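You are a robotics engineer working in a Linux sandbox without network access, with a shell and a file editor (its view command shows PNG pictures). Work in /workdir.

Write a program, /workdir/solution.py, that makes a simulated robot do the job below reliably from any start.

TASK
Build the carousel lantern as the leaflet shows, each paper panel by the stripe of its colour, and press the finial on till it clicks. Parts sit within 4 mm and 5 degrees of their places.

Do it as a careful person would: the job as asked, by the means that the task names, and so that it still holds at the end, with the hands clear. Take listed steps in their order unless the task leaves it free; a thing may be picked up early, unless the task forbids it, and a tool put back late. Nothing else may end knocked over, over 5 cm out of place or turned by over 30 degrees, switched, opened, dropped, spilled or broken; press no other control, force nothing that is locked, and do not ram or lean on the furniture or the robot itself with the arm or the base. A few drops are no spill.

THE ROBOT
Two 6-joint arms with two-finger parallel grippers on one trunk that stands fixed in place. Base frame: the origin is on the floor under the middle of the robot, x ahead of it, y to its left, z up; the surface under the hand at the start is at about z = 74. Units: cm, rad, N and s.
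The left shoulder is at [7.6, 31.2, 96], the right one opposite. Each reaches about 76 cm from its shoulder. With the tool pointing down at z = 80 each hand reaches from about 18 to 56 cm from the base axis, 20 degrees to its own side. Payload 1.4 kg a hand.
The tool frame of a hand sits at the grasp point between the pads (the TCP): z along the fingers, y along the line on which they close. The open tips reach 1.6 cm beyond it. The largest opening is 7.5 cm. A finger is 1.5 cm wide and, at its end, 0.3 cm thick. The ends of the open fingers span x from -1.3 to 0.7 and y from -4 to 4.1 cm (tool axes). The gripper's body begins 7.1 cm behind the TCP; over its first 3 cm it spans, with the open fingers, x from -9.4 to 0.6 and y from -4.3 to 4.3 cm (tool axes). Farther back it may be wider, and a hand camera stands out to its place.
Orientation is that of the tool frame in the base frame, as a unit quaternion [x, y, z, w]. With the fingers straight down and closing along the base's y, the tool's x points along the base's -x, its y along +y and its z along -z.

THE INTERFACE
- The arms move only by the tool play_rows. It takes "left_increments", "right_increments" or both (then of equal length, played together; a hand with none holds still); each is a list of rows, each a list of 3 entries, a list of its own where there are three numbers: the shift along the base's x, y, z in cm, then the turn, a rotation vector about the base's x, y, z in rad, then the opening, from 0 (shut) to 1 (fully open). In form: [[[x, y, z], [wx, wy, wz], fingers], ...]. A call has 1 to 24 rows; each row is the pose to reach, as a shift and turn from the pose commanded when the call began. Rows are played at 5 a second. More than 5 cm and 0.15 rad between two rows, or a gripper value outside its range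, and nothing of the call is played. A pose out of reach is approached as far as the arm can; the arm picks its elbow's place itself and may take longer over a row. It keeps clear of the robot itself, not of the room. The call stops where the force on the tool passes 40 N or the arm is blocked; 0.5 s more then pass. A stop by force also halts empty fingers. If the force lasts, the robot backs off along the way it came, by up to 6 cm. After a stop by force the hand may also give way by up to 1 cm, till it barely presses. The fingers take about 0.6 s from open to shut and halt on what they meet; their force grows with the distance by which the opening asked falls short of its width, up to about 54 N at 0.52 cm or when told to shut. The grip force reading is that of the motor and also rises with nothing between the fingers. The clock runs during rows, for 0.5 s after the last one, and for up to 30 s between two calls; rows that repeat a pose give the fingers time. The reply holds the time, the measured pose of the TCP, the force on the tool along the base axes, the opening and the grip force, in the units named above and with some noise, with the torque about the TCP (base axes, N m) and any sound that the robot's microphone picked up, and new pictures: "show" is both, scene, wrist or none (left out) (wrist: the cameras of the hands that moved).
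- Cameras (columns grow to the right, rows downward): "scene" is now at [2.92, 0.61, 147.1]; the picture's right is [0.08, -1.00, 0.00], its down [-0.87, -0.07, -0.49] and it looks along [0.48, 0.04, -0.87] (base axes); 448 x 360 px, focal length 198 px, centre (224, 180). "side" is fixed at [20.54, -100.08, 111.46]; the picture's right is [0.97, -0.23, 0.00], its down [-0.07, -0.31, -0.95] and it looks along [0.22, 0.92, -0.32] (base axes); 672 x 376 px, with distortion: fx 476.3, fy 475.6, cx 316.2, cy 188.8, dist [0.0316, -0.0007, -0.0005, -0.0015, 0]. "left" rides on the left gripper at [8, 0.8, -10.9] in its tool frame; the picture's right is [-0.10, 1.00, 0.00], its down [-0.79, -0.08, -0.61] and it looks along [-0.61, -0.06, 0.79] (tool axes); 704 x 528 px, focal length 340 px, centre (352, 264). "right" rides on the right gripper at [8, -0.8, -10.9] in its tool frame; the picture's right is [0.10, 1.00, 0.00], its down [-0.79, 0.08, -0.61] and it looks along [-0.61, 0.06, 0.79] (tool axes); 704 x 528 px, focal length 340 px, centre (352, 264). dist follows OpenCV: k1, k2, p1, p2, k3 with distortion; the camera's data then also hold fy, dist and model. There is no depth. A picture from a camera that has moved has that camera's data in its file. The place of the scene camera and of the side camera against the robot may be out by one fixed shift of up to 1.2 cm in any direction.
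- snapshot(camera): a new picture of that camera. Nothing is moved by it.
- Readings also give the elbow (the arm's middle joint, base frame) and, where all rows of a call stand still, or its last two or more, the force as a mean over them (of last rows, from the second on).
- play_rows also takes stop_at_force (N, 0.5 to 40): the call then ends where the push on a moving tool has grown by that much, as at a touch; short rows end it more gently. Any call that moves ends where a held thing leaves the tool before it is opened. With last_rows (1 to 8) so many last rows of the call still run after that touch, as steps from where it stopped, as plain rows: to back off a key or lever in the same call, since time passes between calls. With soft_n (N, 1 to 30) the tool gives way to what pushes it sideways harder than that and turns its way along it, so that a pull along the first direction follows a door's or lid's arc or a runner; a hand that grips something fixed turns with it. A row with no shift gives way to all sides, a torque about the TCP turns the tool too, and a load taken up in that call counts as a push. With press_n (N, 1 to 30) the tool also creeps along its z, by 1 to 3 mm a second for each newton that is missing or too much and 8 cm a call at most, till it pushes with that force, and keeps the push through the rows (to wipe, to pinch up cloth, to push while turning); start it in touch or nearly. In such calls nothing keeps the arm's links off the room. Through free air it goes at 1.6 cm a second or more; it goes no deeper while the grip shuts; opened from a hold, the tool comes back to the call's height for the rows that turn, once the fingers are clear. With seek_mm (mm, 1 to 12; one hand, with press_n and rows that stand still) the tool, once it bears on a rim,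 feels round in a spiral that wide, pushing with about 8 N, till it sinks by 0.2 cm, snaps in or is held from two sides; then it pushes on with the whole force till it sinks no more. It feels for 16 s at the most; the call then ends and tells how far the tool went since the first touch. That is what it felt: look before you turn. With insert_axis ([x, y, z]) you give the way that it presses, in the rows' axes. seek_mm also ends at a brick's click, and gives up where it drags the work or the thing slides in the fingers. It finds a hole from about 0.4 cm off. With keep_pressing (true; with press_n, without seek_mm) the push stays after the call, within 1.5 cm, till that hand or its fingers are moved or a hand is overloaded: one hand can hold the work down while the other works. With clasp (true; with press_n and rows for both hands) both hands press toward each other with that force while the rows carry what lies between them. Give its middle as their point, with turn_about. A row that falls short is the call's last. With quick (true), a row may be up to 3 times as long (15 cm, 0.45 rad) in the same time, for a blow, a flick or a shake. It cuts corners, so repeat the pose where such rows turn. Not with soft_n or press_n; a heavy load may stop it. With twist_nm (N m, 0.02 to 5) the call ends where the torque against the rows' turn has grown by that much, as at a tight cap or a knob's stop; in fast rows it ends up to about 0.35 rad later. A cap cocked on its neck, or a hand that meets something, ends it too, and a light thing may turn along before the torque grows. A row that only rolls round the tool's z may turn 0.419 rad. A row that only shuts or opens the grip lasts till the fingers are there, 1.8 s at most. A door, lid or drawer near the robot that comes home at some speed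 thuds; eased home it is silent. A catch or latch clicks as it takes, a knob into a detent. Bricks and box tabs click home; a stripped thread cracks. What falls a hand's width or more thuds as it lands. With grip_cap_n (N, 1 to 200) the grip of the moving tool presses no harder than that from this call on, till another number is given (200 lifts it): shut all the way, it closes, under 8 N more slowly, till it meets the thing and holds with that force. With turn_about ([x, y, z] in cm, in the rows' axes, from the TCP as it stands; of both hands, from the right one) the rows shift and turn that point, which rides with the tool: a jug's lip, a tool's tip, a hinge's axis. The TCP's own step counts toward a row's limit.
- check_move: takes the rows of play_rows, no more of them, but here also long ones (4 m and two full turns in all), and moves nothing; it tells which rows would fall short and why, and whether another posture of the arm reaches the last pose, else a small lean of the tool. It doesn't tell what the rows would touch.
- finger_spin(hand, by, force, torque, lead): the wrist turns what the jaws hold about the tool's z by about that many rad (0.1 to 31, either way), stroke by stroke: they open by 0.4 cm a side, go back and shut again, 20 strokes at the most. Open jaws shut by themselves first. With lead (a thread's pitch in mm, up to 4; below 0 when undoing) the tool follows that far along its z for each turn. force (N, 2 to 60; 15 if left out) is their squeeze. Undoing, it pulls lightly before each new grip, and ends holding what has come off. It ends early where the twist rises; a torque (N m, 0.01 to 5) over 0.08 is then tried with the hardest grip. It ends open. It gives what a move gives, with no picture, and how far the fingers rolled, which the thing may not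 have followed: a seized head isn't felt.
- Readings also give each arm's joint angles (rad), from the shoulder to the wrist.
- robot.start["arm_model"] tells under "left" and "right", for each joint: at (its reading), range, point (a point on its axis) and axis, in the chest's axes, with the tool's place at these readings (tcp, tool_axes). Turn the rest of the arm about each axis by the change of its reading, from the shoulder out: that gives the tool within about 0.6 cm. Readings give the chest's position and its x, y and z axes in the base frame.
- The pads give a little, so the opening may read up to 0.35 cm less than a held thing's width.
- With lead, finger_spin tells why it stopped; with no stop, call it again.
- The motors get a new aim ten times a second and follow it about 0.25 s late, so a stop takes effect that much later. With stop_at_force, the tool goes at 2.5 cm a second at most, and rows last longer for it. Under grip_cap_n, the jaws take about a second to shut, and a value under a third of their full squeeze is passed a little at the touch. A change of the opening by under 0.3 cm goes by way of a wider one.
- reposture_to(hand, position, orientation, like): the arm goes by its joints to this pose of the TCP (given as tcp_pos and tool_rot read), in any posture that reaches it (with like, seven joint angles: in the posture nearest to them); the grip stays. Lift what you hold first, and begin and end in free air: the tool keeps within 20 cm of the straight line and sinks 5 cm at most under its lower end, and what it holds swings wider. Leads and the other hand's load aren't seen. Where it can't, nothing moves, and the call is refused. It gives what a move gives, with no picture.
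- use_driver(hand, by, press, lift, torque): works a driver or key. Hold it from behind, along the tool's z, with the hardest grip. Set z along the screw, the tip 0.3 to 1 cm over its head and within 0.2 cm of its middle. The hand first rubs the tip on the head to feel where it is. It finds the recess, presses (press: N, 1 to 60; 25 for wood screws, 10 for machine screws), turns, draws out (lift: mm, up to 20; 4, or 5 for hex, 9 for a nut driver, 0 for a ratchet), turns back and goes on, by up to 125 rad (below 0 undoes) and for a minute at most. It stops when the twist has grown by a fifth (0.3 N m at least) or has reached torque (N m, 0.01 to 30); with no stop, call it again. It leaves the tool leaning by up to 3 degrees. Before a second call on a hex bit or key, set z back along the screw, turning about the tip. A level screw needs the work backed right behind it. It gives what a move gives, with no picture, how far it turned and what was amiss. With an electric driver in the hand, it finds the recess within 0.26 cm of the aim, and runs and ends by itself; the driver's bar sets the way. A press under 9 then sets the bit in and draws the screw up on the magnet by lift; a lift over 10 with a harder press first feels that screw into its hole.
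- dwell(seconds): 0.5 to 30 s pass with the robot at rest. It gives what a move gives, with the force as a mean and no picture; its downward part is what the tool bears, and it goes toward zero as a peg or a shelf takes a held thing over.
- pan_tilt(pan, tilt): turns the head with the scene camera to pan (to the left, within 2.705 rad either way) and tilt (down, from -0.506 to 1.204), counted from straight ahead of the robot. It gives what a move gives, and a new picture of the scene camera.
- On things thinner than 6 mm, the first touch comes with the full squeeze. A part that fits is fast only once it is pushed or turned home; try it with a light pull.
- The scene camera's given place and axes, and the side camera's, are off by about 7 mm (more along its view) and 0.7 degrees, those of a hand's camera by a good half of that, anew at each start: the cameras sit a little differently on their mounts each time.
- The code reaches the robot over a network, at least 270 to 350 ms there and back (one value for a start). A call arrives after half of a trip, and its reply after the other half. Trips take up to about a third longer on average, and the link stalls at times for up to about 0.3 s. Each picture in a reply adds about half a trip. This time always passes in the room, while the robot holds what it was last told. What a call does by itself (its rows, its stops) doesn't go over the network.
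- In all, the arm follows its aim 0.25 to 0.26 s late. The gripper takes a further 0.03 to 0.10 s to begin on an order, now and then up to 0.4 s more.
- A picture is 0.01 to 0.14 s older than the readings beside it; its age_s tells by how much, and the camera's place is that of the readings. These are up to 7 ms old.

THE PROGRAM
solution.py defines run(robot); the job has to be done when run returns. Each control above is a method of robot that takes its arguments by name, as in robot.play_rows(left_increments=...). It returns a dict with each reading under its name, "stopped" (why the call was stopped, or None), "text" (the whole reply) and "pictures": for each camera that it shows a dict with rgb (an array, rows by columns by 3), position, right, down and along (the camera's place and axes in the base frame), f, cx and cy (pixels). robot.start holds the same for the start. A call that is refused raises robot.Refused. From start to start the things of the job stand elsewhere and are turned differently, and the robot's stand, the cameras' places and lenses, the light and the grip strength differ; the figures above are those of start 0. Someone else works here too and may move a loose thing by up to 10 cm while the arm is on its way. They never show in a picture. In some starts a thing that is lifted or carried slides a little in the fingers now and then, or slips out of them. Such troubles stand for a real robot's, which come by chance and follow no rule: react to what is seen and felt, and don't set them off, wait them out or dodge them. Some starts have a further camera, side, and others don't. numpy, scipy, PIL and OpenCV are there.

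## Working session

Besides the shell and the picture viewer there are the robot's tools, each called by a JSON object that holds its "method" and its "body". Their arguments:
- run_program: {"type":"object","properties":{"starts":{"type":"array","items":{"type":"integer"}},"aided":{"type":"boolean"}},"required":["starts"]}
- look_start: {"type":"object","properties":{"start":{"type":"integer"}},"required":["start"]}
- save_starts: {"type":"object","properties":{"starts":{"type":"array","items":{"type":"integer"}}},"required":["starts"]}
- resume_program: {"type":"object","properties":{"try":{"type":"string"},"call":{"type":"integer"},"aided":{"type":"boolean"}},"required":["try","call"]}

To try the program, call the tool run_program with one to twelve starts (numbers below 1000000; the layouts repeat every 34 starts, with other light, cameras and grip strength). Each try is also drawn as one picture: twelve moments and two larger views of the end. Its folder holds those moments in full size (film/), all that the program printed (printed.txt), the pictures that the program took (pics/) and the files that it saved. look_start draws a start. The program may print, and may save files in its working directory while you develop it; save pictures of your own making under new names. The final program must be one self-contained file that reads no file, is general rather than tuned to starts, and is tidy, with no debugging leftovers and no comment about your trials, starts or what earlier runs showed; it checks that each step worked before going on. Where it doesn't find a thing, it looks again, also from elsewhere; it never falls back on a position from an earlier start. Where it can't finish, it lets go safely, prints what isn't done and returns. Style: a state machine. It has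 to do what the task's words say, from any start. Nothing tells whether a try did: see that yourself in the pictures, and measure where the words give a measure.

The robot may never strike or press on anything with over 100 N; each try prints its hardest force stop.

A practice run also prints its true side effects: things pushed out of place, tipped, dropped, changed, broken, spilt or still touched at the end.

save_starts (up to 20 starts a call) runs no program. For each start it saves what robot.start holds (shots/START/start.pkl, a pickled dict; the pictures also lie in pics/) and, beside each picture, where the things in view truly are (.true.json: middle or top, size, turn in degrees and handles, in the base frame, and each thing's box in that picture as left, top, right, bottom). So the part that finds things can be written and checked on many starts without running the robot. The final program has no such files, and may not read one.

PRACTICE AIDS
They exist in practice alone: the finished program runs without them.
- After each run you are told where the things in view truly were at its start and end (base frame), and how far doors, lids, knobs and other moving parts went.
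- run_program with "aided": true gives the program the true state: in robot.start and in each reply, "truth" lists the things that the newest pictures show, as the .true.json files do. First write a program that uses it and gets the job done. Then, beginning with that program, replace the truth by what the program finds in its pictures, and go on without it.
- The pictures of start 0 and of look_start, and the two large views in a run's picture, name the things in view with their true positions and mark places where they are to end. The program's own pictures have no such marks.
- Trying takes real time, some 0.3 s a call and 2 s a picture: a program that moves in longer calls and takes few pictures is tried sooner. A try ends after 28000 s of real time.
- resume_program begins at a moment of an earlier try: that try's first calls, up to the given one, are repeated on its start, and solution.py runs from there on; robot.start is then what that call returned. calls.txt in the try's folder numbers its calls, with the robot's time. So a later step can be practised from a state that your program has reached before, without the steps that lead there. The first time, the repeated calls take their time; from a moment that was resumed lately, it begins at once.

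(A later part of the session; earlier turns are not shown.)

{"method": "run_program", "body": {"starts": [132,110,128,126,131,130,133,93,39,56,48,55]}}

```text
start 132: the program ran to its end; ended at 460 s after 225 calls; force stops 0; side effects: none; picture: runs/021_start132/film.png
truly, at the start (base frame, cm): lantern base middle [54.8, -3.0, 75.4], turned -100.0 degrees; grooved post middle [42.8, 25.5, 83.0], turned -90.0 degrees; grooved post middle [48.6, 25.5, 83.0], turned -90.0 degrees; grooved post middle [54.4, 25.5, 83.0], turned -90.0 degrees; grooved post middle [60.2, 25.5, 83.0], turned -90.0 degrees; green paper panel middle [43.0, 38.0, 81.2], turned -90.0 degrees; red paper panel middle [48.8, 38.0, 81.2], turned -90.0 degrees; blue paper panel middle [54.6, 38.0, 81.2], turned -90.0 degrees; yellow paper panel middle [60.4, 38.0, 81.2], turned -90.0 degrees; tea light middle [35.6, -2.8, 74.9], turned -36.0 degrees; tea light middle [36.1, 18.2, 74.9], turned -57.0 degrees; bamboo spindle middle [60.2, 18.0, 80.4], turned -90.0 degrees; carp carousel middle [53.2, -24.4, 79.9], turned -96.0 degrees; top frame middle [43.7, -39.5, 76.6], turned 77.0 degrees; lotus finial middle [44.5, -19.2, 76.8], turned -55.0 degrees; bamboo board middle [47.7, -34.4, 77.3], turned -96.0 degrees
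truly, at the end (base frame, cm): lantern base middle [44.6, -3.1, 75.4], turned -101.0 degrees; grooved post middle [42.8, 25.5, 83.0], turned -90.0 degrees; grooved post middle [48.6, 25.5, 83.0], turned -90.0 degrees; grooved post middle [54.4, 25.5, 83.0], turned -90.0 degrees; grooved post middle [60.2, 25.5, 83.0], turned -90.0 degrees; green paper panel middle [43.0, 38.0, 81.2], turned -90.0 degrees; red paper panel middle [48.8, 38.0, 81.2], turned -90.0 degrees; blue paper panel middle [54.6, 38.0, 81.2], turned -90.0 degrees; yellow paper panel middle [60.4, 38.0, 81.2], turned -90.0 degrees; tea light middle [45.4, 0.3, 77.1], turned -65.0 degrees; tea light middle [43.9, -6.6, 77.1], turned -95.0 degrees; bamboo spindle middle [44.5, -3.1, 80.4], turned -175.0 degrees; carp carousel middle [53.2, -24.4, 79.9], turned -96.0 degrees; top frame middle [43.7, -39.5, 76.6], turned 77.0 degrees; lotus finial middle [44.5, -19.2, 76.8], turned -55.0 degrees; bamboo board middle [47.7, -34.4, 77.3], turned -96.0 degrees
Not done: carousel, post 1, post 2, post 3, post 4, green panel, red panel, blue panel, yellow panel, top frame, finial (the tea light 1 has moved).

start 110: the program ran to its end; ended at 397 s after 214 calls; force stops 0; side effects: none; picture: runs/021_start110/film.png
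truly, at the start (base frame, cm): lantern base middle [52.5, -10.5, 75.4], turned -88.0 degrees; grooved post middle [42.8, 15.5, 83.0], turned -90.0 degrees; grooved post middle [48.6, 15.5, 83.0], turned -90.0 degrees; grooved post middle [54.4, 15.5, 83.0], turned -90.0 degrees; grooved post middle [60.2, 15.5, 83.0], turned -90.0 degrees; green paper panel middle [43.0, 28.0, 81.2], turned -90.0 degrees; red paper panel middle [48.8, 28.0, 81.2], turned -90.0 degrees; blue paper panel middle [54.6, 28.0, 81.2], turned -90.0 degrees; yellow paper panel middle [60.4, 28.0, 81.2], turned -90.0 degrees; tea light middle [44.4, 42.9, 74.9], turned 114.0 degrees; tea light middle [33.9, -2.9, 74.9], turned 118.0 degrees; bamboo spindle middle [60.2, 8.0, 80.4], turned -90.0 degrees; carp carousel middle [49.6, -34.4, 77.6], turned -29.0 degrees; top frame middle [52.9, -54.7, 76.6], turned 27.0 degrees; lotus finial middle [37.9, -18.2, 76.0], turned -40.0 degrees; bamboo board middle [51.5, 19.5, 75.6], turned -90.0 degrees
truly, at the end (base frame, cm): lantern base middle [42.1, -11.0, 75.4], turned -88.0 degrees; grooved post middle [42.8, 15.5, 83.0], turned -90.0 degrees; grooved post middle [48.6, 15.5, 83.0], turned -90.0 degrees; grooved post middle [54.4, 15.5, 83.0], turned -90.0 degrees; grooved post middle [60.2, 15.5, 83.0], turned -90.0 degrees; green paper panel middle [43.0, 28.0, 81.2], turned -90.0 degrees; red paper panel middle [48.8, 28.0, 81.2], turned -90.0 degrees; blue paper panel middle [54.6, 28.0, 81.2], turned -90.0 degrees; yellow paper panel middle [60.4, 28.0, 81.2], turned -90.0 degrees; tea light middle [42.1, -7.4, 77.1], turned 47.0 degrees; tea light middle [42.4, -14.5, 77.1], turned -32.0 degrees; bamboo spindle middle [42.1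, -11.0, 80.4], turned -163.0 degrees; carp carousel middle [49.6, -34.4, 77.6], turned -29.0 degrees; top frame middle [52.9, -54.7, 76.6], turned 27.0 degrees; lotus finial middle [34.8, -33.0, 76.0], turned -39.0 degrees; bamboo board middle [51.5, -43.5, 77.3], turned -90.0 degrees
Not done: carousel, post 1, post 2, post 3, post 4, green panel, red panel, blue panel, yellow panel, top frame, finial (None).

start 128: the program ran to its end; ended at 503 s after 250 calls; force stops 0; side effects: none; picture: runs/021_start128/film.png
truly, at the start (base frame, cm): lantern base middle [47.9, -4.3, 75.4], turned -93.0 degrees; grooved post middle [42.8, 25.5, 83.0], turned -90.0 degrees; grooved post middle [48.6, 25.5, 83.0], turned -90.0 degrees; grooved post middle [54.4, 25.5, 83.0], turned -90.0 degrees; grooved post middle [60.2, 25.5, 83.0], turned -90.0 degrees; green paper panel middle [43.0, 38.0, 81.2], turned -90.0 degrees; red paper panel middle [48.8, 38.0, 81.2], turned -90.0 degrees; blue paper panel middle [54.6, 38.0, 81.2], turned -90.0 degrees; yellow paper panel middle [60.4, 38.0, 81.2], turned -90.0 degrees; tea light middle [35.6, 13.2, 74.9], turned -127.0 degrees; tea light middle [71.0, 27.8, 74.9], turned -5.0 degrees; bamboo spindle middle [60.2, 18.0, 80.4], turned -90.0 degrees; carp carousel middle [54.0, -23.3, 79.9], turned -90.0 degrees; top frame middle [52.6, -46.7, 76.5], turned -40.0 degrees; lotus finial middle [43.4, -30.3, 76.8], turned -21.0 degrees; bamboo board middle [49.5, -33.8, 77.3], turned -90.0 degrees
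truly, at the end (base frame, cm): lantern base middle [44.6, -4.2, 75.4], turned -92.0 degrees; grooved post middle [44.0, 24.2, 83.0], turned -87.0 degrees; grooved post middle [49.7, 24.5, 83.0], turned -91.0 degrees; grooved post middle [55.5, 24.8, 83.0], turned -87.0 degrees; grooved post middle [61.3, 25.1, 83.0], turned -87.0 degrees; green paper panel middle [43.6, 36.6, 81.2], turned -87.0 degrees; red paper panel middle [49.4, 36.9, 81.2], turned -87.0 degrees; blue paper panel middle [55.2, 37.1, 81.2], turned -87.0 degrees; yellow paper panel middle [60.4, 37.4, 81.2], turned -87.0 degrees; tea light middle [44.8, -0.6, 77.1], turned -159.0 degrees; tea light middle [44.5, -7.7, 77.1], turned -73.0 degrees; bamboo spindle middle [44.5, -4.2, 80.4], turned 177.0 degrees; carp carousel middle [54.0, -23.3, 79.9], turned -90.0 degrees; top frame middle [52.6, -46.7, 76.5], turned -40.0 degrees; lotus finial middle [43.4, -30.3, 76.8], turned -21.0 degrees; bamboo board middle [49.5, -33.8, 77.3], turned -90.0 degrees
Not done: carousel, post 1, post 2, post 3, post 4, green panel, red panel, blue panel, yellow panel, top frame, finial (the tea light 1 has moved).

start 126: the program ran to its end; ended at 586 s after 281 calls; force stops 0; side effects: none; picture: runs/021_start126/film.png
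truly, at the start (base frame, cm): lantern base middle [53.1, -16.9, 75.4], turned -106.0 degrees; grooved post middle [42.8, 10.5, 83.0], turned -90.0 degrees; grooved post middle [48.6, 10.5, 83.0], turned -90.0 degrees; grooved post middle [54.4, 10.5, 83.0], turned -90.0 degrees; grooved post middle [60.2, 10.5, 83.0], turned -90.0 degrees; green paper panel middle [43.0, 23.0, 81.2], turned -90.0 degrees; red paper panel middle [48.8, 23.0, 81.2], turned -90.0 degrees; blue paper panel middle [54.6, 23.0, 81.2], turned -90.0 degrees; yellow paper panel middle [60.4, 23.0, 81.2], turned -90.0 degrees; tea light middle [69.7, 19.7, 74.9], turned -95.0 degrees; tea light middle [46.1, 37.2, 74.9], turned 123.0 degrees; bamboo spindle middle [60.2, 3.0, 80.4], turned -90.0 degrees; carp carousel middle [47.0, -41.5, 77.6], turned -168.0 degrees; top frame middle [45.9, -62.3, 76.5], turned -144.0 degrees; lotus finial middle [37.8, -39.0, 76.8], turned -111.0 degrees; bamboo board middle [51.5, 14.5, 75.6], turned -90.0 degrees
truly, at the end (base frame, cm): lantern base middle [46.8, -17.2, 75.4], turned -107.0 degrees; grooved post middle [44.1, 12.8, 83.0], turned -94.0 degrees; grooved post middle [49.9, 12.1, 83.0], turned -101.0 degrees; grooved post middle [55.7, 11.5, 83.0], turned -95.0 degrees; grooved post middle [61.5, 11.0, 83.0], turned -96.0 degrees; green paper panel middle [45.6, 24.9, 81.2], turned -96.0 degrees; red paper panel middle [51.4, 24.4, 81.2], turned -96.0 degrees; blue paper panel middle [56.6, 23.8, 81.2], turned -96.0 degrees; yellow paper panel middle [62.4, 23.3, 81.2], turned -96.0 degrees; tea light middle [45.8, -20.6, 77.1], turned -88.0 degrees; tea light middle [47.9, -13.8, 77.1], turned 55.0 degrees; bamboo spindle middle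 [46.7, -17.2, 80.4], turned -21.0 degrees; carp carousel middle [47.0, -41.5, 77.6], turned -168.0 degrees; top frame middle [45.9, -62.3, 76.5], turned -144.0 degrees; lotus finial middle [37.8, -39.0, 76.8], turned -111.0 degrees; bamboo board middle [50.1, -49.4, 77.3], turned -90.0 degrees
truly, parts that move: socket breaker turns from -28 (shut) to 28 (open) degrees: 28 at the start, 28 to 28 on the way, 28 at the end
Not done: carousel, post 1, post 2, post 3, post 4, green panel, red panel, blue panel, yellow panel, top frame, finial (None).

start 131: the program ran to its end; ended at 403 s after 206 calls; force stops 0; side effects: none; picture: runs/021_start131/film.png
truly, at the start (base frame, cm): lantern base middle [47.1, -15.8, 75.4], turned -96.0 degrees; grooved post middle [37.8, 10.5, 83.0], turned -90.0 degrees; grooved post middle [43.6, 10.5, 83.0], turned -90.0 degrees; grooved post middle [49.4, 10.5, 83.0], turned -90.0 degrees; grooved post middle [55.2, 10.5, 83.0], turned -90.0 degrees; green paper panel middle [38.0, 23.0, 81.2], turned -90.0 degrees; red paper panel middle [43.8, 23.0, 81.2], turned -90.0 degrees; blue paper panel middle [49.6, 23.0, 81.2], turned -90.0 degrees; yellow paper panel middle [55.4, 23.0, 81.2], turned -90.0 degrees; tea light middle [62.0, 14.7, 74.9], turned -132.0 degrees; tea light middle [39.2, 2.0, 75.7], turned -150.0 degrees; bamboo spindle middle [55.2, 3.0, 80.4], turned -90.0 degrees; carp carousel middle [51.2, -38.4, 79.9], turned -86.0 degrees; top frame middle [50.3, -57.5, 76.6], turned 2.0 degrees; lotus finial middle [30.6, -22.6, 76.0], turned -7.0 degrees; bamboo board middle [47.5, -49.2, 77.3], turned -86.0 degrees
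truly, at the end (base frame, cm): lantern base middle [45.7, -15.9, 75.4], turned -96.0 degrees; grooved post middle [35.6, 11.3, 83.0], turned -93.0 degrees; grooved post middle [41.4, 10.9, 83.0], turned -93.0 degrees; grooved post middle [47.2, 10.5, 83.0], turned -93.0 degrees; grooved post middle [53.0, 10.2, 83.0], turned -94.0 degrees; green paper panel middle [36.4, 23.7, 81.2], turned -94.0 degrees; red paper panel middle [42.2, 23.3, 81.2], turned -94.0 degrees; blue paper panel middle [48.2, 23.0, 81.2], turned -94.0 degrees; yellow paper panel middle [53.6, 22.6, 81.2], turned -94.0 degrees; tea light middle [45.4, -19.5, 77.1], turned -108.0 degrees; tea light middle [46.1, -12.4, 77.1], turned -136.0 degrees; bamboo spindle middle [45.6, -15.9, 80.4], turned -18.0 degrees; carp carousel middle [51.2, -38.4, 79.9], turned -86.0 degrees; top frame middle [50.3, -57.5, 76.6], turned 2.0 degrees; lotus finial middle [30.6, -22.6, 76.0], turned -7.0 degrees; bamboo board middle [47.5, -49.2, 77.3], turned -86.0 degrees
Not done: carousel, post 1, post 2, post 3, post 4, green panel, red panel, blue panel, yellow panel, top frame, finial (None).

start 130: the program ran to its end; ended at 429 s after 214 calls; force stops 0; side effects: none; picture: runs/021_start130/film.png
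truly, at the start (base frame, cm): lantern base middle [45.3, -12.2, 75.4], turned 92.0 degrees; grooved post middle [36.9, 16.4, 83.0], turned -93.0 degrees; grooved post middle [42.7, 16.1, 83.0], turned -93.0 degrees; grooved post middle [48.5, 15.7, 83.0], turned -93.0 degrees; grooved post middle [54.3, 15.4, 83.0], turned -93.0 degrees; green paper panel middle [37.8, 28.9, 81.2], turned -93.0 degrees; red paper panel middle [43.6, 28.5, 81.2], turned -93.0 degrees; blue paper panel middle [49.4, 28.2, 81.2], turned -93.0 degrees; yellow paper panel middle [55.1, 27.9, 81.2], turned -93.0 degrees; tea light middle [33.2, 27.4, 75.6], turned 6.0 degrees; tea light middle [30.1, -19.8, 74.9], turned -39.0 degrees; bamboo spindle middle [53.9, 7.9, 80.4], turned -93.0 degrees; carp carousel middle [47.3, -32.2, 79.9], turned -80.0 degrees; top frame middle [38.8, -52.2, 76.6], turned -163.0 degrees; lotus finial middle [31.9, -30.9, 76.8], turned -108.0 degrees; bamboo board middle [44.6, -43.3, 77.3], turned -80.0 degrees
truly, at the end (base frame, cm): lantern base middle [43.1, -12.4, 75.4], turned 92.0 degrees; grooved post middle [36.9, 16.4, 83.0], turned -93.0 degrees; grooved post middle [42.7, 16.1, 83.0], turned -93.0 degrees; grooved post middle [48.5, 15.7, 83.0], turned -93.0 degrees; grooved post middle [54.3, 15.4, 83.0], turned -93.0 degrees; green paper panel middle [37.8, 28.9, 81.2], turned -93.0 degrees; red paper panel middle [43.6, 28.5, 81.2], turned -93.0 degrees; blue paper panel middle [49.4, 28.2, 81.2], turned -93.0 degrees; yellow paper panel middle [55.1, 27.9, 81.2], turned -93.0 degrees; tea light middle [43.1, -8.9, 77.1], turned 170.0 degrees; tea light middle [43.3, -15.9, 77.1], turned -16.0 degrees; bamboo spindle middle [43.0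, -12.4, 80.4], turned -42.0 degrees; carp carousel middle [47.3, -32.2, 79.9], turned -80.0 degrees; top frame middle [38.8, -52.2, 76.6], turned -163.0 degrees; lotus finial middle [31.9, -30.9, 76.8], turned -108.0 degrees; bamboo board middle [44.6, -43.3, 77.3], turned -80.0 degrees
Not done: carousel, post 1, post 2, post 3, post 4, green panel, red panel, blue panel, yellow panel, top frame, finial (the tea light 2 is not seen where it was).

start 133: the program ran to its end; ended at 400 s after 203 calls; force stops 0; side effects: none; picture: runs/021_start133/film.png
truly, at the start (base frame, cm): lantern base middle [49.4, -6.7, 75.4], turned 88.0 degrees; grooved post middle [37.8, 20.5, 83.0], turned -90.0 degrees; grooved post middle [43.6, 20.5, 83.0], turned -90.0 degrees; grooved post middle [49.4, 20.5, 83.0], turned -90.0 degrees; grooved post middle [55.2, 20.5, 83.0], turned -90.0 degrees; green paper panel middle [38.0, 33.0, 81.2], turned -90.0 degrees; red paper panel middle [43.8, 33.0, 81.2], turned -90.0 degrees; blue paper panel middle [49.6, 33.0, 81.2], turned -90.0 degrees; yellow paper panel middle [55.4, 33.0, 81.2], turned -90.0 degrees; tea light middle [33.4, -1.8, 74.9], turned 6.0 degrees; tea light middle [30.1, 30.4, 74.9], turned -171.0 degrees; bamboo spindle middle [55.2, 13.0, 80.4], turned -90.0 degrees; carp carousel middle [51.6, -27.9, 79.9], turned -91.0 degrees; top frame middle [52.7, -51.2, 76.5], turned -92.0 degrees; lotus finial middle [31.2, -18.1, 76.0], turned -120.0 degrees; bamboo board middle [47.0, -38.3, 77.3], turned -91.0 degrees
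truly, at the end (base frame, cm): lantern base middle [46.1, -6.9, 75.4], turned 87.0 degrees; grooved post middle [37.8, 20.5, 83.0], turned -90.0 degrees; grooved post middle [43.6, 20.5, 83.0], turned -90.0 degrees; grooved post middle [49.4, 20.5, 83.0], turned -90.0 degrees; grooved post middle [55.2, 20.5, 83.0], turned -90.0 degrees; green paper panel middle [38.0, 33.0, 81.2], turned -90.0 degrees; red paper panel middle [43.8, 33.0, 81.2], turned -90.0 degrees; blue paper panel middle [49.6, 33.0, 81.2], turned -90.0 degrees; yellow paper panel middle [55.4, 33.0, 81.2], turned -90.0 degrees; tea light middle [46.1, -10.4, 77.1], turned -64.0 degrees; tea light middle [46.4, -3.3, 77.1], turned -120.0 degrees; bamboo spindle middle [46.1, -6.8, 80.4], turned -167.0 degrees; carp carousel middle [51.6, -27.9, 79.9], turned -91.0 degrees; top frame middle [52.7, -51.2, 76.5], turned -92.0 degrees; lotus finial middle [31.2, -18.1, 76.0], turned -120.0 degrees; bamboo board middle [47.0, -38.3, 77.3], turned -91.0 degrees
Not done: carousel, post 1, post 2, post 3, post 4, green panel, red panel, blue panel, yellow panel, top frame, finial (None).

start 93: the program ran to its end; ended at 372 s after 191 calls; force stops 0; side effects: none; picture: runs/021_start93/film.png
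truly, at the start (base frame, cm): lantern base middle [43.7, -7.7, 75.4], turned -84.0 degrees; grooved post middle [32.8, 20.5, 83.0], turned -90.0 degrees; grooved post middle [38.6, 20.5, 83.0], turned -90.0 degrees; grooved post middle [44.4, 20.5, 83.0], turned -90.0 degrees; grooved post middle [50.2, 20.5, 83.0], turned -90.0 degrees; green paper panel middle [33.0, 33.0, 81.2], turned -90.0 degrees; red paper panel middle [38.8, 33.0, 81.2], turned -90.0 degrees; blue paper panel middle [44.6, 33.0, 81.2], turned -90.0 degrees; yellow paper panel middle [50.4, 33.0, 81.2], turned -90.0 degrees; tea light middle [22.4, 26.0, 74.9], turned -25.0 degrees; tea light middle [24.4, 11.8, 74.9], turned -39.0 degrees; bamboo spindle middle [50.2, 13.0, 80.4], turned -90.0 degrees; carp carousel middle [44.1, -27.6, 79.9], turned -94.0 degrees; top frame middle [37.1, -50.0, 76.5], turned 52.0 degrees; lotus finial middle [34.0, -23.6, 76.8], turned -50.0 degrees; bamboo board middle [41.5, 24.5, 75.6], turned -90.0 degrees
truly, at the end (base frame, cm): lantern base middle [41.7, -7.6, 75.4], turned -84.0 degrees; grooved post middle [32.8, 20.5, 83.0], turned -90.0 degrees; grooved post middle [38.6, 20.5, 83.0], turned -90.0 degrees; grooved post middle [44.4, 20.5, 83.0], turned -90.0 degrees; grooved post middle [50.2, 20.5, 83.0], turned -90.0 degrees; green paper panel middle [33.0, 33.0, 81.2], turned -90.0 degrees; red paper panel middle [38.8, 33.0, 81.2], turned -90.0 degrees; blue paper panel middle [44.6, 33.0, 81.2], turned -90.0 degrees; yellow paper panel middle [50.4, 33.0, 81.2], turned -90.0 degrees; tea light middle [41.5, -4.1, 77.1], turned 108.0 degrees; tea light middle [42.2, -11.2, 77.1], turned 149.0 degrees; bamboo spindle middle [41.7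, -7.6, 80.4], turned -174.0 degrees; carp carousel middle [44.1, -27.6, 79.9], turned -94.0 degrees; top frame middle [37.1, -50.0, 76.5], turned 52.0 degrees; lotus finial middle [34.0, -23.6, 76.8], turned -50.0 degrees; bamboo board middle [38.8, -37.8, 77.3], turned -94.0 degrees
Not done: carousel, post 1, post 2, post 3, post 4, green panel, red panel, blue panel, yellow panel, top frame, finial (None).

start 39: the program ran to its end; ended at 356 s after 180 calls; force stops 0; side effects: none; picture: runs/021_start39/film.png
truly, at the start (base frame, cm): lantern base middle [49.3, -2.7, 75.4], turned -97.0 degrees; grooved post middle [37.8, 25.5, 83.0], turned -90.0 degrees; grooved post middle [43.6, 25.5, 83.0], turned -90.0 degrees; grooved post middle [49.4, 25.5, 83.0], turned -90.0 degrees; grooved post middle [55.2, 25.5, 83.0], turned -90.0 degrees; green paper panel middle [38.0, 38.0, 81.2], turned -90.0 degrees; red paper panel middle [43.8, 38.0, 81.2], turned -90.0 degrees; blue paper panel middle [49.6, 38.0, 81.2], turned -90.0 degrees; yellow paper panel middle [55.4, 38.0, 81.2], turned -90.0 degrees; tea light middle [30.5, 48.1, 74.9], turned 85.0 degrees; tea light middle [30.8, 19.8, 74.9], turned 162.0 degrees; bamboo spindle middle [55.2, 18.0, 80.4], turned -90.0 degrees; carp carousel middle [53.3, -24.3, 79.9], turned -93.0 degrees; top frame middle [55.4, -47.1, 76.5], turned -32.0 degrees; lotus finial middle [31.0, -22.3, 76.0], turned 147.0 degrees; bamboo board middle [46.5, 29.5, 75.6], turned -90.0 degrees
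truly, at the end (base frame, cm): lantern base middle [47.8, -2.8, 75.4], turned -97.0 degrees; grooved post middle [37.8, 25.5, 83.0], turned -90.0 degrees; grooved post middle [43.6, 25.5, 83.0], turned -90.0 degrees; grooved post middle [49.4, 25.5, 83.0], turned -90.0 degrees; grooved post middle [55.2, 25.5, 83.0], turned -90.0 degrees; green paper panel middle [38.0, 38.0, 81.2], turned -90.0 degrees; red paper panel middle [43.8, 38.0, 81.2], turned -90.0 degrees; blue paper panel middle [49.6, 38.0, 81.2], turned -90.0 degrees; yellow paper panel middle [55.4, 38.0, 81.2], turned -90.0 degrees; tea light middle [47.4, -6.3, 77.1], turned -6.0 degrees; tea light middle [48.4, 0.7, 77.1], turned 143.0 degrees; bamboo spindle middle [47.8, -2.8, 80.4], turned -172.0 degrees; carp carousel middle [53.3, -24.3, 79.9], turned -93.0 degrees; top frame middle [55.4, -47.1, 76.5], turned -32.0 degrees; lotus finial middle [31.0, -22.3, 76.0], turned 147.0 degrees; bamboo board middle [46.5, 29.5, 75.6], turned -90.0 degrees
Not done: carousel, post 1, post 2, post 3, post 4, green panel, red panel, blue panel, yellow panel, top frame, finial (None).

start 56: the program ran to its end; ended at 646 s after 314 calls; force stops 0; side effects: none; picture: runs/021_start56/film.png
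truly, at the start (base frame, cm): lantern base middle [48.9, -5.4, 75.4], turned -85.0 degrees; grooved post middle [37.8, 20.5, 83.0], turned -90.0 degrees; grooved post middle [43.6, 20.5, 83.0], turned -90.0 degrees; grooved post middle [49.4, 20.5, 83.0], turned -90.0 degrees; grooved post middle [55.2, 20.5, 83.0], turned -90.0 degrees; green paper panel middle [38.0, 33.0, 81.2], turned -90.0 degrees; red paper panel middle [43.8, 33.0, 81.2], turned -90.0 degrees; blue paper panel middle [49.6, 33.0, 81.2], turned -90.0 degrees; yellow paper panel middle [55.4, 33.0, 81.2], turned -90.0 degrees; tea light middle [30.2, 18.7, 74.9], turned 161.0 degrees; tea light middle [73.6, 37.7, 74.9], turned -114.0 degrees; bamboo spindle middle [55.2, 13.0, 80.4], turned -90.0 degrees; carp carousel middle [53.1, -23.7, 77.8], turned -14.0 degrees; top frame middle [50.6, -50.2, 76.3], turned -97.0 degrees; lotus finial middle [43.7, -21.9, 76.8], turned -79.0 degrees; bamboo board middle [44.4, -36.4, 77.3], turned -86.0 degrees
truly, at the end (base frame, cm): lantern base middle [42.9, -6.0, 75.4], turned -86.0 degrees; grooved post middle [36.1, 21.9, 83.0], turned -82.0 degrees; grooved post middle [41.9, 22.1, 83.0], turned -88.0 degrees; grooved post middle [47.7, 22.3, 83.0], turned -88.0 degrees; grooved post middle [53.5, 22.5, 83.0], turned -88.0 degrees; green paper panel middle [36.0, 34.3, 81.2], turned -88.0 degrees; red paper panel middle [41.2, 34.4, 81.2], turned -88.0 degrees; blue paper panel middle [47.5, 34.6, 81.2], turned -88.0 degrees; yellow paper panel middle [52.8, 34.8, 81.2], turned -88.0 degrees; tea light middle [43.3, -9.6, 77.1], turned -7.0 degrees; tea light middle [42.8, -2.5, 77.1], turned -152.0 degrees; bamboo spindle middle [42.9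, -6.1, 80.4], turned -151.0 degrees; carp carousel middle [53.1, -23.7, 77.8], turned -14.0 degrees; top frame middle [50.6, -50.2, 76.3], turned -97.0 degrees; lotus finial middle [43.7, -21.9, 76.8], turned -79.0 degrees; bamboo board middle [44.4, -36.4, 77.3], turned -86.0 degrees
Not done: carousel, post 1, post 2, post 3, post 4, green panel, red panel, blue panel, yellow panel, top frame, finial (no hand can bring the tea light 1 to its place).

start 48: the program ran to its end; ended at 1102 s after 428 calls; force stops 0; side effects: none; picture: runs/021_start48/film.png
truly, at the start (base frame, cm): lantern base middle [49.7, -2.4, 75.4], turned 97.0 degrees; grooved post middle [38.2, 26.9, 83.0], turned -94.0 degrees; grooved post middle [44.0, 26.5, 83.0], turned -94.0 degrees; grooved post middle [49.8, 26.1, 83.0], turned -94.0 degrees; grooved post middle [55.5, 25.7, 83.0], turned -94.0 degrees; green paper panel middle [39.2, 39.4, 81.2], turned -94.0 degrees; red paper panel middle [45.0, 39.0, 81.2], turned -94.0 degrees; blue paper panel middle [50.8, 38.6, 81.2], turned -94.0 degrees; yellow paper panel middle [56.6, 38.2, 81.2], turned -94.0 degrees; tea light middle [34.2, 5.6, 74.9], turned -109.0 degrees; bamboo spindle middle [55.0, 18.2, 80.4], turned -94.0 degrees; carp carousel middle [49.2, -22.5, 79.9], turned -88.0 degrees; top frame middle [51.6, -46.6, 76.4], turned 28.0 degrees; lotus finial middle [35.1, -20.3, 76.8], turned -130.0 degrees; bamboo board middle [47.1, 30.3, 75.6], turned -94.0 degrees; bamboo board middle [45.0, -33.1, 77.3], turned -88.0 degrees
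truly, at the end (base frame, cm): lantern base middle [48.0, -0.3, 75.4], turned 96.0 degrees; grooved post middle [38.2, 26.9, 83.0], turned -94.0 degrees; grooved post middle [44.0, 26.5, 83.0], turned -94.0 degrees; grooved post middle [49.8, 26.1, 83.0], turned -94.0 degrees; grooved post middle [55.5, 25.7, 83.0], turned -94.0 degrees; green paper panel middle [39.2, 39.4, 81.2], turned -94.0 degrees; red paper panel middle [45.0, 39.0, 81.2], turned -94.0 degrees; blue paper panel middle [50.8, 38.6, 81.2], turned -94.0 degrees; yellow paper panel middle [56.6, 38.2, 81.2], turned -94.0 degrees; tea light middle [34.2, 5.6, 74.9], turned -109.0 degrees; bamboo spindle middle [48.0, -0.3, 80.4], turned -158.0 degrees; carp carousel middle [49.2, -22.5, 79.9], turned -88.0 degrees; top frame middle [51.6, -46.6, 76.4], turned 28.0 degrees; lotus finial middle [35.1, -20.3, 76.8], turned -130.0 degrees; bamboo board middle [45.0, -33.1, 77.3], turned -88.0 degrees; bamboo board middle [47.1, 30.3, 75.6], turned -94.0 degrees
Not done: tea light 1, tea light 2, carousel, post 1, post 2, post 3, post 4, green panel, red panel, blue panel, yellow panel, top frame, finial (the tea light 2 is not found).

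start 55: the program ran to its end; ended at 491 s after 228 calls; force stops 0; side effects: none; picture: runs/021_start55/film.png
truly, at the start (base frame, cm): lantern base middle [32.8, -1.7, 75.4], turned -70.0 degrees; grooved post middle [27.8, 25.5, 83.0], turned -90.0 degrees; grooved post middle [33.6, 25.5, 83.0], turned -90.0 degrees; grooved post middle [39.4, 25.5, 83.0], turned -90.0 degrees; grooved post middle [45.2, 25.5, 83.0], turned -90.0 degrees; green paper panel middle [28.0, 38.0, 81.2], turned -90.0 degrees; red paper panel middle [33.8, 38.0, 81.2], turned -90.0 degrees; blue paper panel middle [39.6, 38.0, 81.2], turned -90.0 degrees; yellow paper panel middle [45.4, 38.0, 81.2], turned -90.0 degrees; tea light middle [20.5, 30.6, 74.9], turned -17.0 degrees; tea light middle [60.2, 41.6, 74.9], turned 102.0 degrees; bamboo spindle middle [45.2, 18.0, 80.4], turned -90.0 degrees; carp carousel middle [42.8, -22.7, 79.9], turned -90.0 degrees; top frame middle [37.0, -49.0, 76.2], turned -157.0 degrees; lotus finial middle [21.3, -20.1, 76.0], turned 112.0 degrees; bamboo board middle [36.5, 29.5, 75.6], turned -90.0 degrees
truly, at the end (base frame, cm): lantern base middle [32.8, -1.7, 75.4], turned -70.0 degrees; grooved post middle [26.0, 22.9, 83.0], turned -80.0 degrees; grooved post middle [31.7, 24.5, 83.0], turned -73.0 degrees; grooved post middle [37.2, 26.3, 83.0], turned -73.0 degrees; grooved post middle [42.8, 27.9, 83.0], turned -73.0 degrees; green paper panel middle [22.8, 34.9, 81.2], turned -73.0 degrees; red paper panel middle [28.3, 36.5, 81.2], turned -73.0 degrees; blue paper panel middle [33.3, 38.1, 81.2], turned -73.0 degrees; yellow paper panel middle [38.8, 39.9, 81.2], turned -73.0 degrees; tea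 light middle [31.5, 1.7, 77.1], turned -85.0 degrees; tea light middle [34.0, -5.2, 77.1], turned -66.0 degrees; bamboo spindle middle [32.8, -1.7, 80.4], turned -173.0 degrees; carp carousel middle [42.8, -22.7, 79.9], turned -90.0 degrees; top frame middle [37.0, -49.0, 76.2], turned -157.0 degrees; lotus finial middle [21.3, -20.1, 76.0], turned 112.0 degrees; bamboo board middle [33.2, 29.2, 75.6], turned -73.0 degrees
Not done: carousel, post 1, post 2, post 3, post 4, green panel, red panel, blue panel, yellow panel, top frame, finial (None).
```

```bash
cd /workdir; grep "dragged\|TROUBLE" runs/021_start*/log.txt | sed 's/runs.021_//;s/.log.txt//' | cut -c1-200
```

```text
start110: 371 dragged base mm[9.8 -2.0 0.0] deg[-0.0 0.0 0.1] [ 9.5 -0.1  1.1] handle [-0.1  0.   0. ] 1.99
start110: 374 dragged base mm[0.3 7.3 0.0] deg[-0.0 0.0 -0.6] [10.5 -1.3  0.8] handle [-0.2 -0.6  0.2] 1.52
start110: 378 dragged base mm[-3.0 1.0 0.0] deg[-0.0 0.0 -0.3] [8.9 6.1 0.4] handle [-0.2 -0.6  0.1] 1.34
start126: 272 dragged rack mm[-2.2 1.9 0.0] deg[-0.0 -0.0 -3.9] [ 9.5 -3.6  2. ] handle [ 0.3  0.  -0.2] 3.32
start126: 472 dragged base mm[7.3 2.7 0.0] deg[-0.0 0.0 -0.3] [11.8  0.  -0.4] handle [-0.2  0.1 -0.1] 1.66
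start126: 475 dragged base mm[-4.3 -3.9 0.0] deg[-0.0 0.0 -0.4] [10.9  1.4  1. ] handle [-0.2  0.1 -0.1] 0.74
start126: 521 dragged rack mm[16.3 -7.3 0.0] deg[0.0 0.0 1.5] [-11.3  -3.4   4. ] handle [-0.1  0.  -0. ] 4.96
start126: 526 dragged rack mm[-25.2 14.6 -0.0] deg[0.0 0.0 -0.6] [10.2  1.8  0.1] handle [-0.2  0.  -0. ] 2.72
start126: 531 dragged rack mm[26.1 -19.5 0.0] deg[-0.0 0.0 3.6] [-9.  -1.5  4.7] handle [-0.1 -0.  -0. ] 6.45
start126: 573 dragged rack mm[0.7 4.4 0.0] deg[0.0 0.0 -0.5] [ 3.8 -5.4  0.4] handle [-0.   0.1 -0. ] 2.62
start128: 144 TROUBLE Changed('the tea light 1 has moved')
start128: 232 dragged rack mm[-4.7 7.5 0.0] deg[-0.0 -0.0 -0.1] [ 8.7 -5.2  1.1] handle [-0.   0.1 -0.1] 1.91
start128: 235 dragged rack mm[14.7 -21.0 0.0] deg[-0.0 -0.0 -1.4] [-9.4  4.9  3. ] handle [-0.1  0.  -0.1] 2.09
start128: 240 dragged rack mm[-15.4 20.8 0.0] deg[-0.0 -0.0 0.9] [ 8.1 -5.8  1.6] handle [-0.1  0.1 -0.1] 1.41
start128: 427 dragged base mm[5.4 1.0 -0.0] deg[-0.0 0.0 0.4] [11.2  1.1  0. ] handle [-0. -0.  0.] 1.26
start128: 477 dragged rack mm[8.8 -8.4 0.0] deg[0.0 0.0 4.1] [-8.1  5.8  3.5] handle [-0.1 -0.  -0. ] 5.38
start128: 481 dragged rack mm[-12.9 14.2 0.0] deg[0.0 0.0 1.6] [ 6.4 -5.4  1.4] handle [-0.1  0.1  0. ] 1.24
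start128: 485 dragged rack mm[8.7 -8.7 0.0] deg[0.0 0.0 2.9] [-9.7  6.9  3.7] handle [-0.1  0.   0. ] 3.79
start130: 158 TROUBLE Changed('the tray has moved')
start130: 222 TROUBLE Trouble('the tea light 2 is not seen where it was')
start130: 398 dragged base mm[-6.1 -0.5 0.0] deg[0.0 -0.0 0.1] [10.5  0.8  0.4] handle [-0.1 -0.   0.1] 1.30
start130: 401 dragged base mm[1.7 0.3 0.0] deg[0.0 -0.0 0.1] [ 9.5  1.8 -0.2] handle [-0.1 -0.   0.1] 0.65
start131: 199 dragged rack mm[0.1 3.0 0.0] deg[-0.0 -0.0 -3.9] [10.7 -3.7  2. ] handle [-0.2  0.   0. ] 3.19
start131: 375 dragged base mm[4.2 1.3 0.0] deg[0.0 0.0 -0.0] [10.9  0.2  0. ] handle [-0.1  0.  -0. ] 1.09
start132: 266 TROUBLE Changed('the tea light 1 has moved')
start132: 439 dragged base mm[8.6 -1.7 -0.0] deg[0.0 0.0 -1.2] [10.8  0.   0.4] handle [-0.1  0.1  0. ] 1.95
start132: 442 dragged base mm[-3.3 -1.3 -0.0] deg[0.0 0.0 -1.2] [10.9 -0.2 -0.5] handle [-0.1  0.1  0. ] 1.58
start133: 382 dragged base mm[-5.5 -0.9 0.0] deg[0.0 -0.0 -0.1] [10.3  0.   0.7] handle [-0. -0.  0.] 1.25
start39: 334 dragged base mm[3.2 1.2 0.0] deg[-0.0 0.0 0.1] [11.5  1.2 -0.1] handle [ 0. -0.  0.] 0.94
start48: 239 TROUBLE Trouble('the tea light 2 is not found')
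start48: 383 TROUBLE Trouble('the tea light 2 is not found')
start48: 530 TROUBLE Trouble('the tea light 2 is not found')
start48: 676 TROUBLE Trouble('the tea light 2 is not found')
start48: 816 TROUBLE Trouble('the tea light 2 is not found')
start48: 985 TROUBLE Trouble('the tea light 2 is not found')
start48:1080 dragged base mm[-2.9 4.2 0.0] deg[-0.0 -0.0 -0.2] [ 7.7 -8.4 -1. ] handle [-0.1  0.1 -0. ] 0.83
start55: 259 dragged rack mm[-0.2 12.9 0.0] deg[0.0 -0.0 1.8] [-4.6 -3.5  3.6] handle [ 0.   0.1 -0. ] 3.08
start55: 265 dragged rack mm[2.2 -27.1 0.0] deg[0.0 0.0 0.8] [-3.4  5.4  5. ] handle [-0.4 -0.1  0. ] 2.83
start55: 270 dragged rack mm[-5.9 19.7 0.0] deg[0.0 0.0 7.1] [ 5.2 -3.9  0.9] handle [-0.8 -0.3 -0.1] 5.94
start55: 477 dragged rack mm[-3.8 -3.0 0.0] deg[0.0 0.0 1.7] [-1.5  8.2  4.8] handle [ 0.  -0.1 -0.1] 1.16
start56: 274 dragged rack mm[6.3 8.1 -0.0] deg[0.0 0.0 -6.9] [ 8.6 -1.7  2.1] handle [-0.1  0.   0.1] 6.68
start56: 277 dragged rack mm[15.2 -12.0 -0.0] deg[0.0 0.0 -8.6] [-6.   6.7  3.2] handle [-0. -0.  0.] 7.52
start56: 281 dragged rack mm[-8.5 20.2 -0.0] deg[0.0 0.0 -8.8] [ 5.  -6.4  0.9] handle [0.  0.1 0. ] 9.02
start56: 307 TROUBLE Changed('the tea light 1 has moved')
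start56: 307 TROUBLE Trouble('no hand can bring the tea light 1 to its place')
start56: 512 dragged base mm[8.0 5.2 0.0] deg[-0.0 -0.0 -0.1] [10.4  0.9  1.7] handle [-0.  -0.4  0.1] 1.99
start56: 516 dragged base mm[-1.9 -0.2 0.0] deg[0.0 0.0 0.0] [9.4 4.1 1.7] handle [ 0.1 -0.6  0.1] 1.53
start56: 563 dragged rack mm[10.2 -12.3 0.0] deg[0.0 0.0 -0.7] [-9.1  3.6  4.8] handle [ 0.1  0.  -0.1] 2.49
start56: 567 dragged rack mm[-16.8 13.0 0.0] deg[0.0 0.0 -4.5] [ 5.2 -6.3  0.7] handle [0.  0.1 0. ] 5.59
start56: 571 dragged rack mm[23.6 -23.0 0.0] deg[0.0 0.0 -6.0] [-6.4  4.7  3.9] handle [ 0.3 -0.3 -0. ] 6.50
start56: 617 dragged rack mm[-4.4 -6.4 -0.0] deg[0.0 0.0 -6.9] [5.  5.6 0.9] handle [ 0.2  0.1 -0. ] 7.97
start56: 620 dragged rack mm[16.2 -7.8 0.0] deg[0.0 0.0 -6.7] [ -6.1 -10.7   3.9] handle [ 0.1 -0.1 -0. ] 5.40
start56: 625 dragged rack mm[-15.4 8.1 -0.0] deg[0.0 0.0 -6.5] [5.1 1.3 0.7] handle [ 0.2  0.1 -0. ] 6.96
start93: 348 dragged base mm[6.0 -1.4 0.0] deg[0.0 -0.0 -0.2] [11.8 -3.7  0.7] handle [-0.1  0.1 -0. ] 0.96
start93: 351 dragged base mm[-2.6 0.6 0.0] deg[0.0 -0.0 -0.2] [12.6 -4.  -0.2] handle [-0.1  0.1 -0. ] 0.72
```

```bash
cd /workdir && grep -v "nudge\|see \|path \|guess\|  try" runs/021_start48/log.txt | cut -c1-170 | head -230
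```

```text
   0 == SURVEY None cpu 0.90
  10   PIC 1 scene call 6
  10     FOUND base 0.90 -0.28 True mm[501.5 -29.9 768.0] deg[0.0 0.0 -173.7]
  10     FOUND rack 0.85 -0.23 True mm[479.3 298.9 748.0] deg[-0.0 -0.0 -4.7]
  10     FOUND leaflet 0.84 -0.19 True mm[662.1 -13.3 739.2] deg[-0.5 29.2 -1.3]
  10     FOUND table 0.93 -0.53 True mm[666.2 -24.9 740.0] deg[-0.0 -0.0 -0.6]
  10     FOUND tray 0.76 -0.14 True mm[453.1 -334.6 748.0] deg[0.0 0.0 1.1]
  10     FOUND top frame 0.97 -0.35 True mm[519.0 -467.1 756.0] deg[4.8 -0.9 27.8]
  26   PIC 2 left call 10
  26     FOUND finial 0.97 -0.37 False mm[355.2 -204.2 748.0] deg[-0.0 -0.0 0.1]
  32   PIC 3 left call 13
  32     FOUND tea light 1 0.89 -0.13 False mm[344.6 53.9 740.0] deg[-0.0 0.0 0.1]
  32     FOUND carousel 0.85 -0.23 True mm[493.5 -237.0 801.5] deg[0.6 1.0 -0.6]
  32     FOUND finial 0.99 -0.39 False mm[353.1 -205.3 748.0] deg[-0.0 -0.0 0.1]
  38   PIC 4 left call 16
  51   PIC 5 right call 21
  51     FOUND tea light 1 1.00 -0.24 True mm[344.8 54.8 740.0] deg[0.0 0.0 -0.0]
  56   PIC 6 right call 24
  62   PIC 7 right call 27
  72   PIC 8 left call 32
  72   order ['green', 'red', 'blue', 'yellow'] [[0.5 0.  0.  0. ]
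 [0.  1.  0.  0. ]
 [0.  0.  1.  0. ]
 [0.  0.  0.  0.5]]
  72 == CHOOSE None cpu 21.45
  72 == FIND tea light 1 cpu 21.45
  83   PIC 9 scene call 38
  83 find tea light 2 [ 69.8 -22.2  74.9]
  92   PIC 10 right call 42
  92 find tea light 2 [59.  36.  76.5]
 109   PIC 11 left call 46
 109 find tea light 2 [44.  39.  76.5]
 109 CHECKED left hand would fall short: row 22, 23, 24 (row 22: joint 6 at its end (1 is at the shoulder); short by 0.1 cm and 2.618 rad; another posture of the arm reac
 123   PIC 12 left call 50
 123 find tea light 2 [62.  27.  75.7]
 132   PIC 13 left call 53
 132 find tea light 2 [41.  30.  76.5]
 140   PIC 14 left call 56
 140 find tea light 2 [71.  15.  75.7]
 150   PIC 15 left call 59
 150 find tea light 2 [47.  33.  76.5]
 160   PIC 16 left call 62
 160 find tea light 2 [71.   9.  75.7]
 172   PIC 17 left call 65
 172 find tea light 2 [41.  24.  76.5]
 188   PIC 18 left call 68
 188 find tea light 2 [47.  45.  76.5]
 200   PIC 19 left call 72
 200 find tea light 2 [71.   3.  75.7]
 212   PIC 20 left call 75
 212 find tea light 2 [71.  -6.  75.7]
 221   PIC 21 right call 78
 221 find tea light 2 [56.   9.  75.7]
 231   PIC 22 left call 81
 231 find tea light 2 [77.  15.  75.7]
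 239   PIC 23 left call 84
 239 TROUBLE Trouble('the tea light 2 is not found')
 239 == RECOVER tea light 1 cpu 92.81
 239 == CHOOSE tea light 1 cpu 92.81
 239 == FIND tea light 1 cpu 92.81
 239 find finial [ 35.4 -20.5  76.4]
 245   PIC 24 right call 87
 245     FOUND finial 0.82 -0.17 True mm[354.3 -206.5 748.0] deg[0.0 0.1 0.3]
 245 == CHOOSE tea light 1 cpu 95.05
 245 == FIND tea light 1 cpu 95.05
 262   PIC 25 scene call 94
 262 find tea light 2 [ 69.  -22.2  74.9]
 271   PIC 26 right call 98
 271 find tea light 2 [59.  36.  76.5]
 284   PIC 27 left call 102
 284 find tea light 2 [47.  36.  76.5]
 297   PIC 28 left call 105
 297 find tea light 2 [62.  30.  75.7]
 304   PIC 29 left call 108
 304 find tea light 2 [71.  12.  75.7]
 313   PIC 30 left call 111
 313 find tea light 2 [47.  45.  76.5]
 320   PIC 31 left call 114
 320 find tea light 2 [53.  18.  76.5]
 326   PIC 32 left call 117
 326 find tea light 2 [71.   6.  75.7]
 333   PIC 33 left call 120
 333 find tea light 2 [38.  24.  76.5]
 340   PIC 34 left call 123
 340 find tea light 2 [71.  18.  75.7]
 350   PIC 35 left call 126
 350 find tea light 2 [65.  36.  75.7]
 355   PIC 36 left call 129
 355 find tea light 2 [71.  -3.  75.7]
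 364   PIC 37 right call 132
 364 find tea light 2 [38.  12.  75.7]
 371   PIC 38 left call 135
 371 find tea light 2 [59.  57.  75.7]
 383   PIC 39 left call 138
 383 TROUBLE Trouble('the tea light 2 is not found')
 383 == RECOVER tea light 1 cpu 144.53
 383 == CHOOSE tea light 1 cpu 144.54
 383 == FIND tea light 1 cpu 144.54
 402   PIC 40 scene call 146
 402 find tea light 2 [ 68.2 -22.2  74.9]
 410   PIC 41 right call 149
 410 find tea light 2 [59.  36.  76.5]
 423   PIC 42 left call 153
 423 find tea light 2 [47.  36.  76.5]
 423 CHECKED left hand would fall short: row 24 (row 24: joint 6 at its end (1 is at the shoulder); short by 0.1 cm and 2.81 rad; another posture of the arm reaches the l
 433   PIC 43 left call 157
 433 find tea light 2 [71.  15.  75.7]
 446   PIC 44 left call 161
 446 find tea light 2 [59.  18.  76.5]
 453   PIC 45 left call 164
 453 find tea light 2 [38.  24.  76.5]
 460   PIC 46 left call 167
 460 find tea light 2 [47.  30.  76.5]
 466   PIC 47 left call 170
 466 find tea light 2 [71.   9.  75.7]
 479   PIC 48 left call 174
 479 find tea light 2 [53.  18.  76.5]
 483   PIC 49 left call 177
 483 find tea light 2 [41.  30.  76.5]
 490   PIC 50 left call 180
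 490 find tea light 2 [47.  45.  76.5]
 496   PIC 51 left call 183
 496 find tea light 2 [71.   3.  75.7]
 506   PIC 52 left call 186
 506 find tea light 2 [47.  57.  75.7]
 520   PIC 53 left call 190
 520 find tea light 2 [59.  27.  76.5]
 530   PIC 54 left call 194
 530 TROUBLE Trouble('the tea light 2 is not found')
 530 == GIVE_UP tea light 1 cpu 185.57
 530 SKIP tea light 1
 530 == CHOOSE None cpu 185.57
 530 == FIND tea light 2 cpu 185.57
 548   PIC 55 scene call 201
 548 find tea light 2 [ 69.  -22.2  74.9]
 556   PIC 56 right call 204
 556 find tea light 2 [59.  36.  76.5]
 570   PIC 57 left call 208
 570 find tea light 2 [47.  36.  76.5]
 570 CHECKED left hand would fall short: row 24 (row 24: joint 6 at its end (1 is at the shoulder); short by 0.1 cm and 2.81 rad; another posture of the arm reaches the l
 579   PIC 58 left call 212
 579 find tea light 2 [71.  15.  75.7]
 593   PIC 59 left call 216
 593 find tea light 2 [59.  18.  76.5]
 599   PIC 60 left call 219
 599 find tea light 2 [38.  24.  76.5]
 606   PIC 61 left call 222
 606 find tea light 2 [47.  30.  76.5]
 612   PIC 62 left call 225
 612 find tea light 2 [71.   9.  75.7]
 624   PIC 63 left call 229
 624 find tea light 2 [53.  18.  76.5]
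 627   PIC 64 left call 232
 627 find tea light 2 [41.  30.  76.5]
 635   PIC 65 left call 235
 635     FOUND tea light 2 0.61 -0.03 False mm[659.6 173.4 740.0] deg[0.0 0.0 0.0]
 647   PIC 66 left call 239
 647     MISS tea light 2 0.40 chi 13 len 218 sh 0.87 far 2.5 
 647 find tea light 2 [47.  45.  76.5]
 654   PIC 67 left call 242
 654 find tea light 2 [71.   3.  75.7]
 663   PIC 68 left call 245
 663 find tea light 2 [59.  27.  76.5]
 669   PIC 69 left call 248
 669 find tea light 2 [71.  -6.  75.7]
 676   PIC 70 right call 251
 676 TROUBLE Trouble('the tea light 2 is not found')
 676 == RECOVER tea light 2 cpu 224.40
 676 == CHOOSE tea light 2 cpu 224.40
 676 == FIND tea light 2 cpu 224.40
 676 find tea light 2 [66.  17.3 74.9]
 683   PIC 71 left call 254
 704   PIC 72 scene call 262
 704 find tea light 2 [ 69.  -22.2  74.9]
 713   PIC 73 right call 266
 713 find tea light 2 [59.  39.  76.5]
 725   PIC 74 left call 270
 725 find tea light 2 [47.  36.  76.5]
 735   PIC 75 left call 273
 735 find tea light 2 [41.  39.  76.5]
 740   PIC 76 left call 276
 740 find tea light 2 [71.  15.  75.7]
 748   PIC 77 left call 279
 748 find tea light 2 [62.  33.  75.7]
 755   PIC 78 left call 282
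 755 find tea light 2 [47.  45.  76.5]
 760   PIC 79 left call 285
 760 find tea light 2 [59.  27.  76.5]
 767   PIC 80 left call 288
 767 find tea light 2 [71.   9.  75.7]
 775   PIC 81 left call 291
 775 find tea light 2 [71.   3.  75.7]
 782   PIC 82 left call 294
 782 find tea light 2 [65.  39.  75.7]
 789   PIC 83 left call 297
 789 find tea light 2 [71.  -6.  75.7]
 796   PIC 84 right call 300
 796 find tea light 2 [47.  36.  76.5]
 807   PIC 85 left call 303
 807 find tea light 2 [77.  15.  75.7]
 816   PIC 86 left call 307
 816 TROUBLE Trouble('the tea light 2 is not found')
 816 == RECOVER tea light 2 cpu 271.51
 816 == CHOOSE tea light 2 cpu 271.51
 816 == FIND tea light 2 cpu 271.51
 816 find tea light 2 [66.  17.3 74.9]
 829   PIC 87 left call 310
 854   PIC 88 scene call 318
 854 find tea light 2 [ 69.8 -22.2  74.9]
 863   PIC 89 right call 322
 863 find tea light 2 [59.  39.  76.5]
 877   PIC 90 left call 326
 877 find tea light 2 [47.  36.  76.5]
 877 CHECKED left hand would fall short: row 22, 23, 24 (row 22: joint 6 at its end (1 is at the shoulder); short by 0.2 cm and 2.618 rad; another posture of the arm reac
 891   PIC 91 left call 330
 891 find tea light 2 [71.  15.  75.7]
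 902   PIC 92 left call 333
 902 find tea light 2 [47.  30.  76.5]
 912   PIC 93 left call 337
 912     FOUND tea light 2 0.60 -0.14 False mm[372.4 124.1 740.0] deg[-0.0 0.0 -0.2]
 921   PIC 94 left call 341
 921     MISS tea light 2 0.13 chi 1 len 185 sh 0.86 far 0.7 
 921 find tea light 2 [59.  27.  76.5]
 928   PIC 95 left call 344
 928 find tea light 2 [71.   9.  75.7]
 936   PIC 96 left call 347
 936 find tea light 2 [38.  39.  76.5]
 944   PIC 97 left call 350
 944 find tea light 2 [41.  30.  76.5]
 950   PIC 98 left call 353
```

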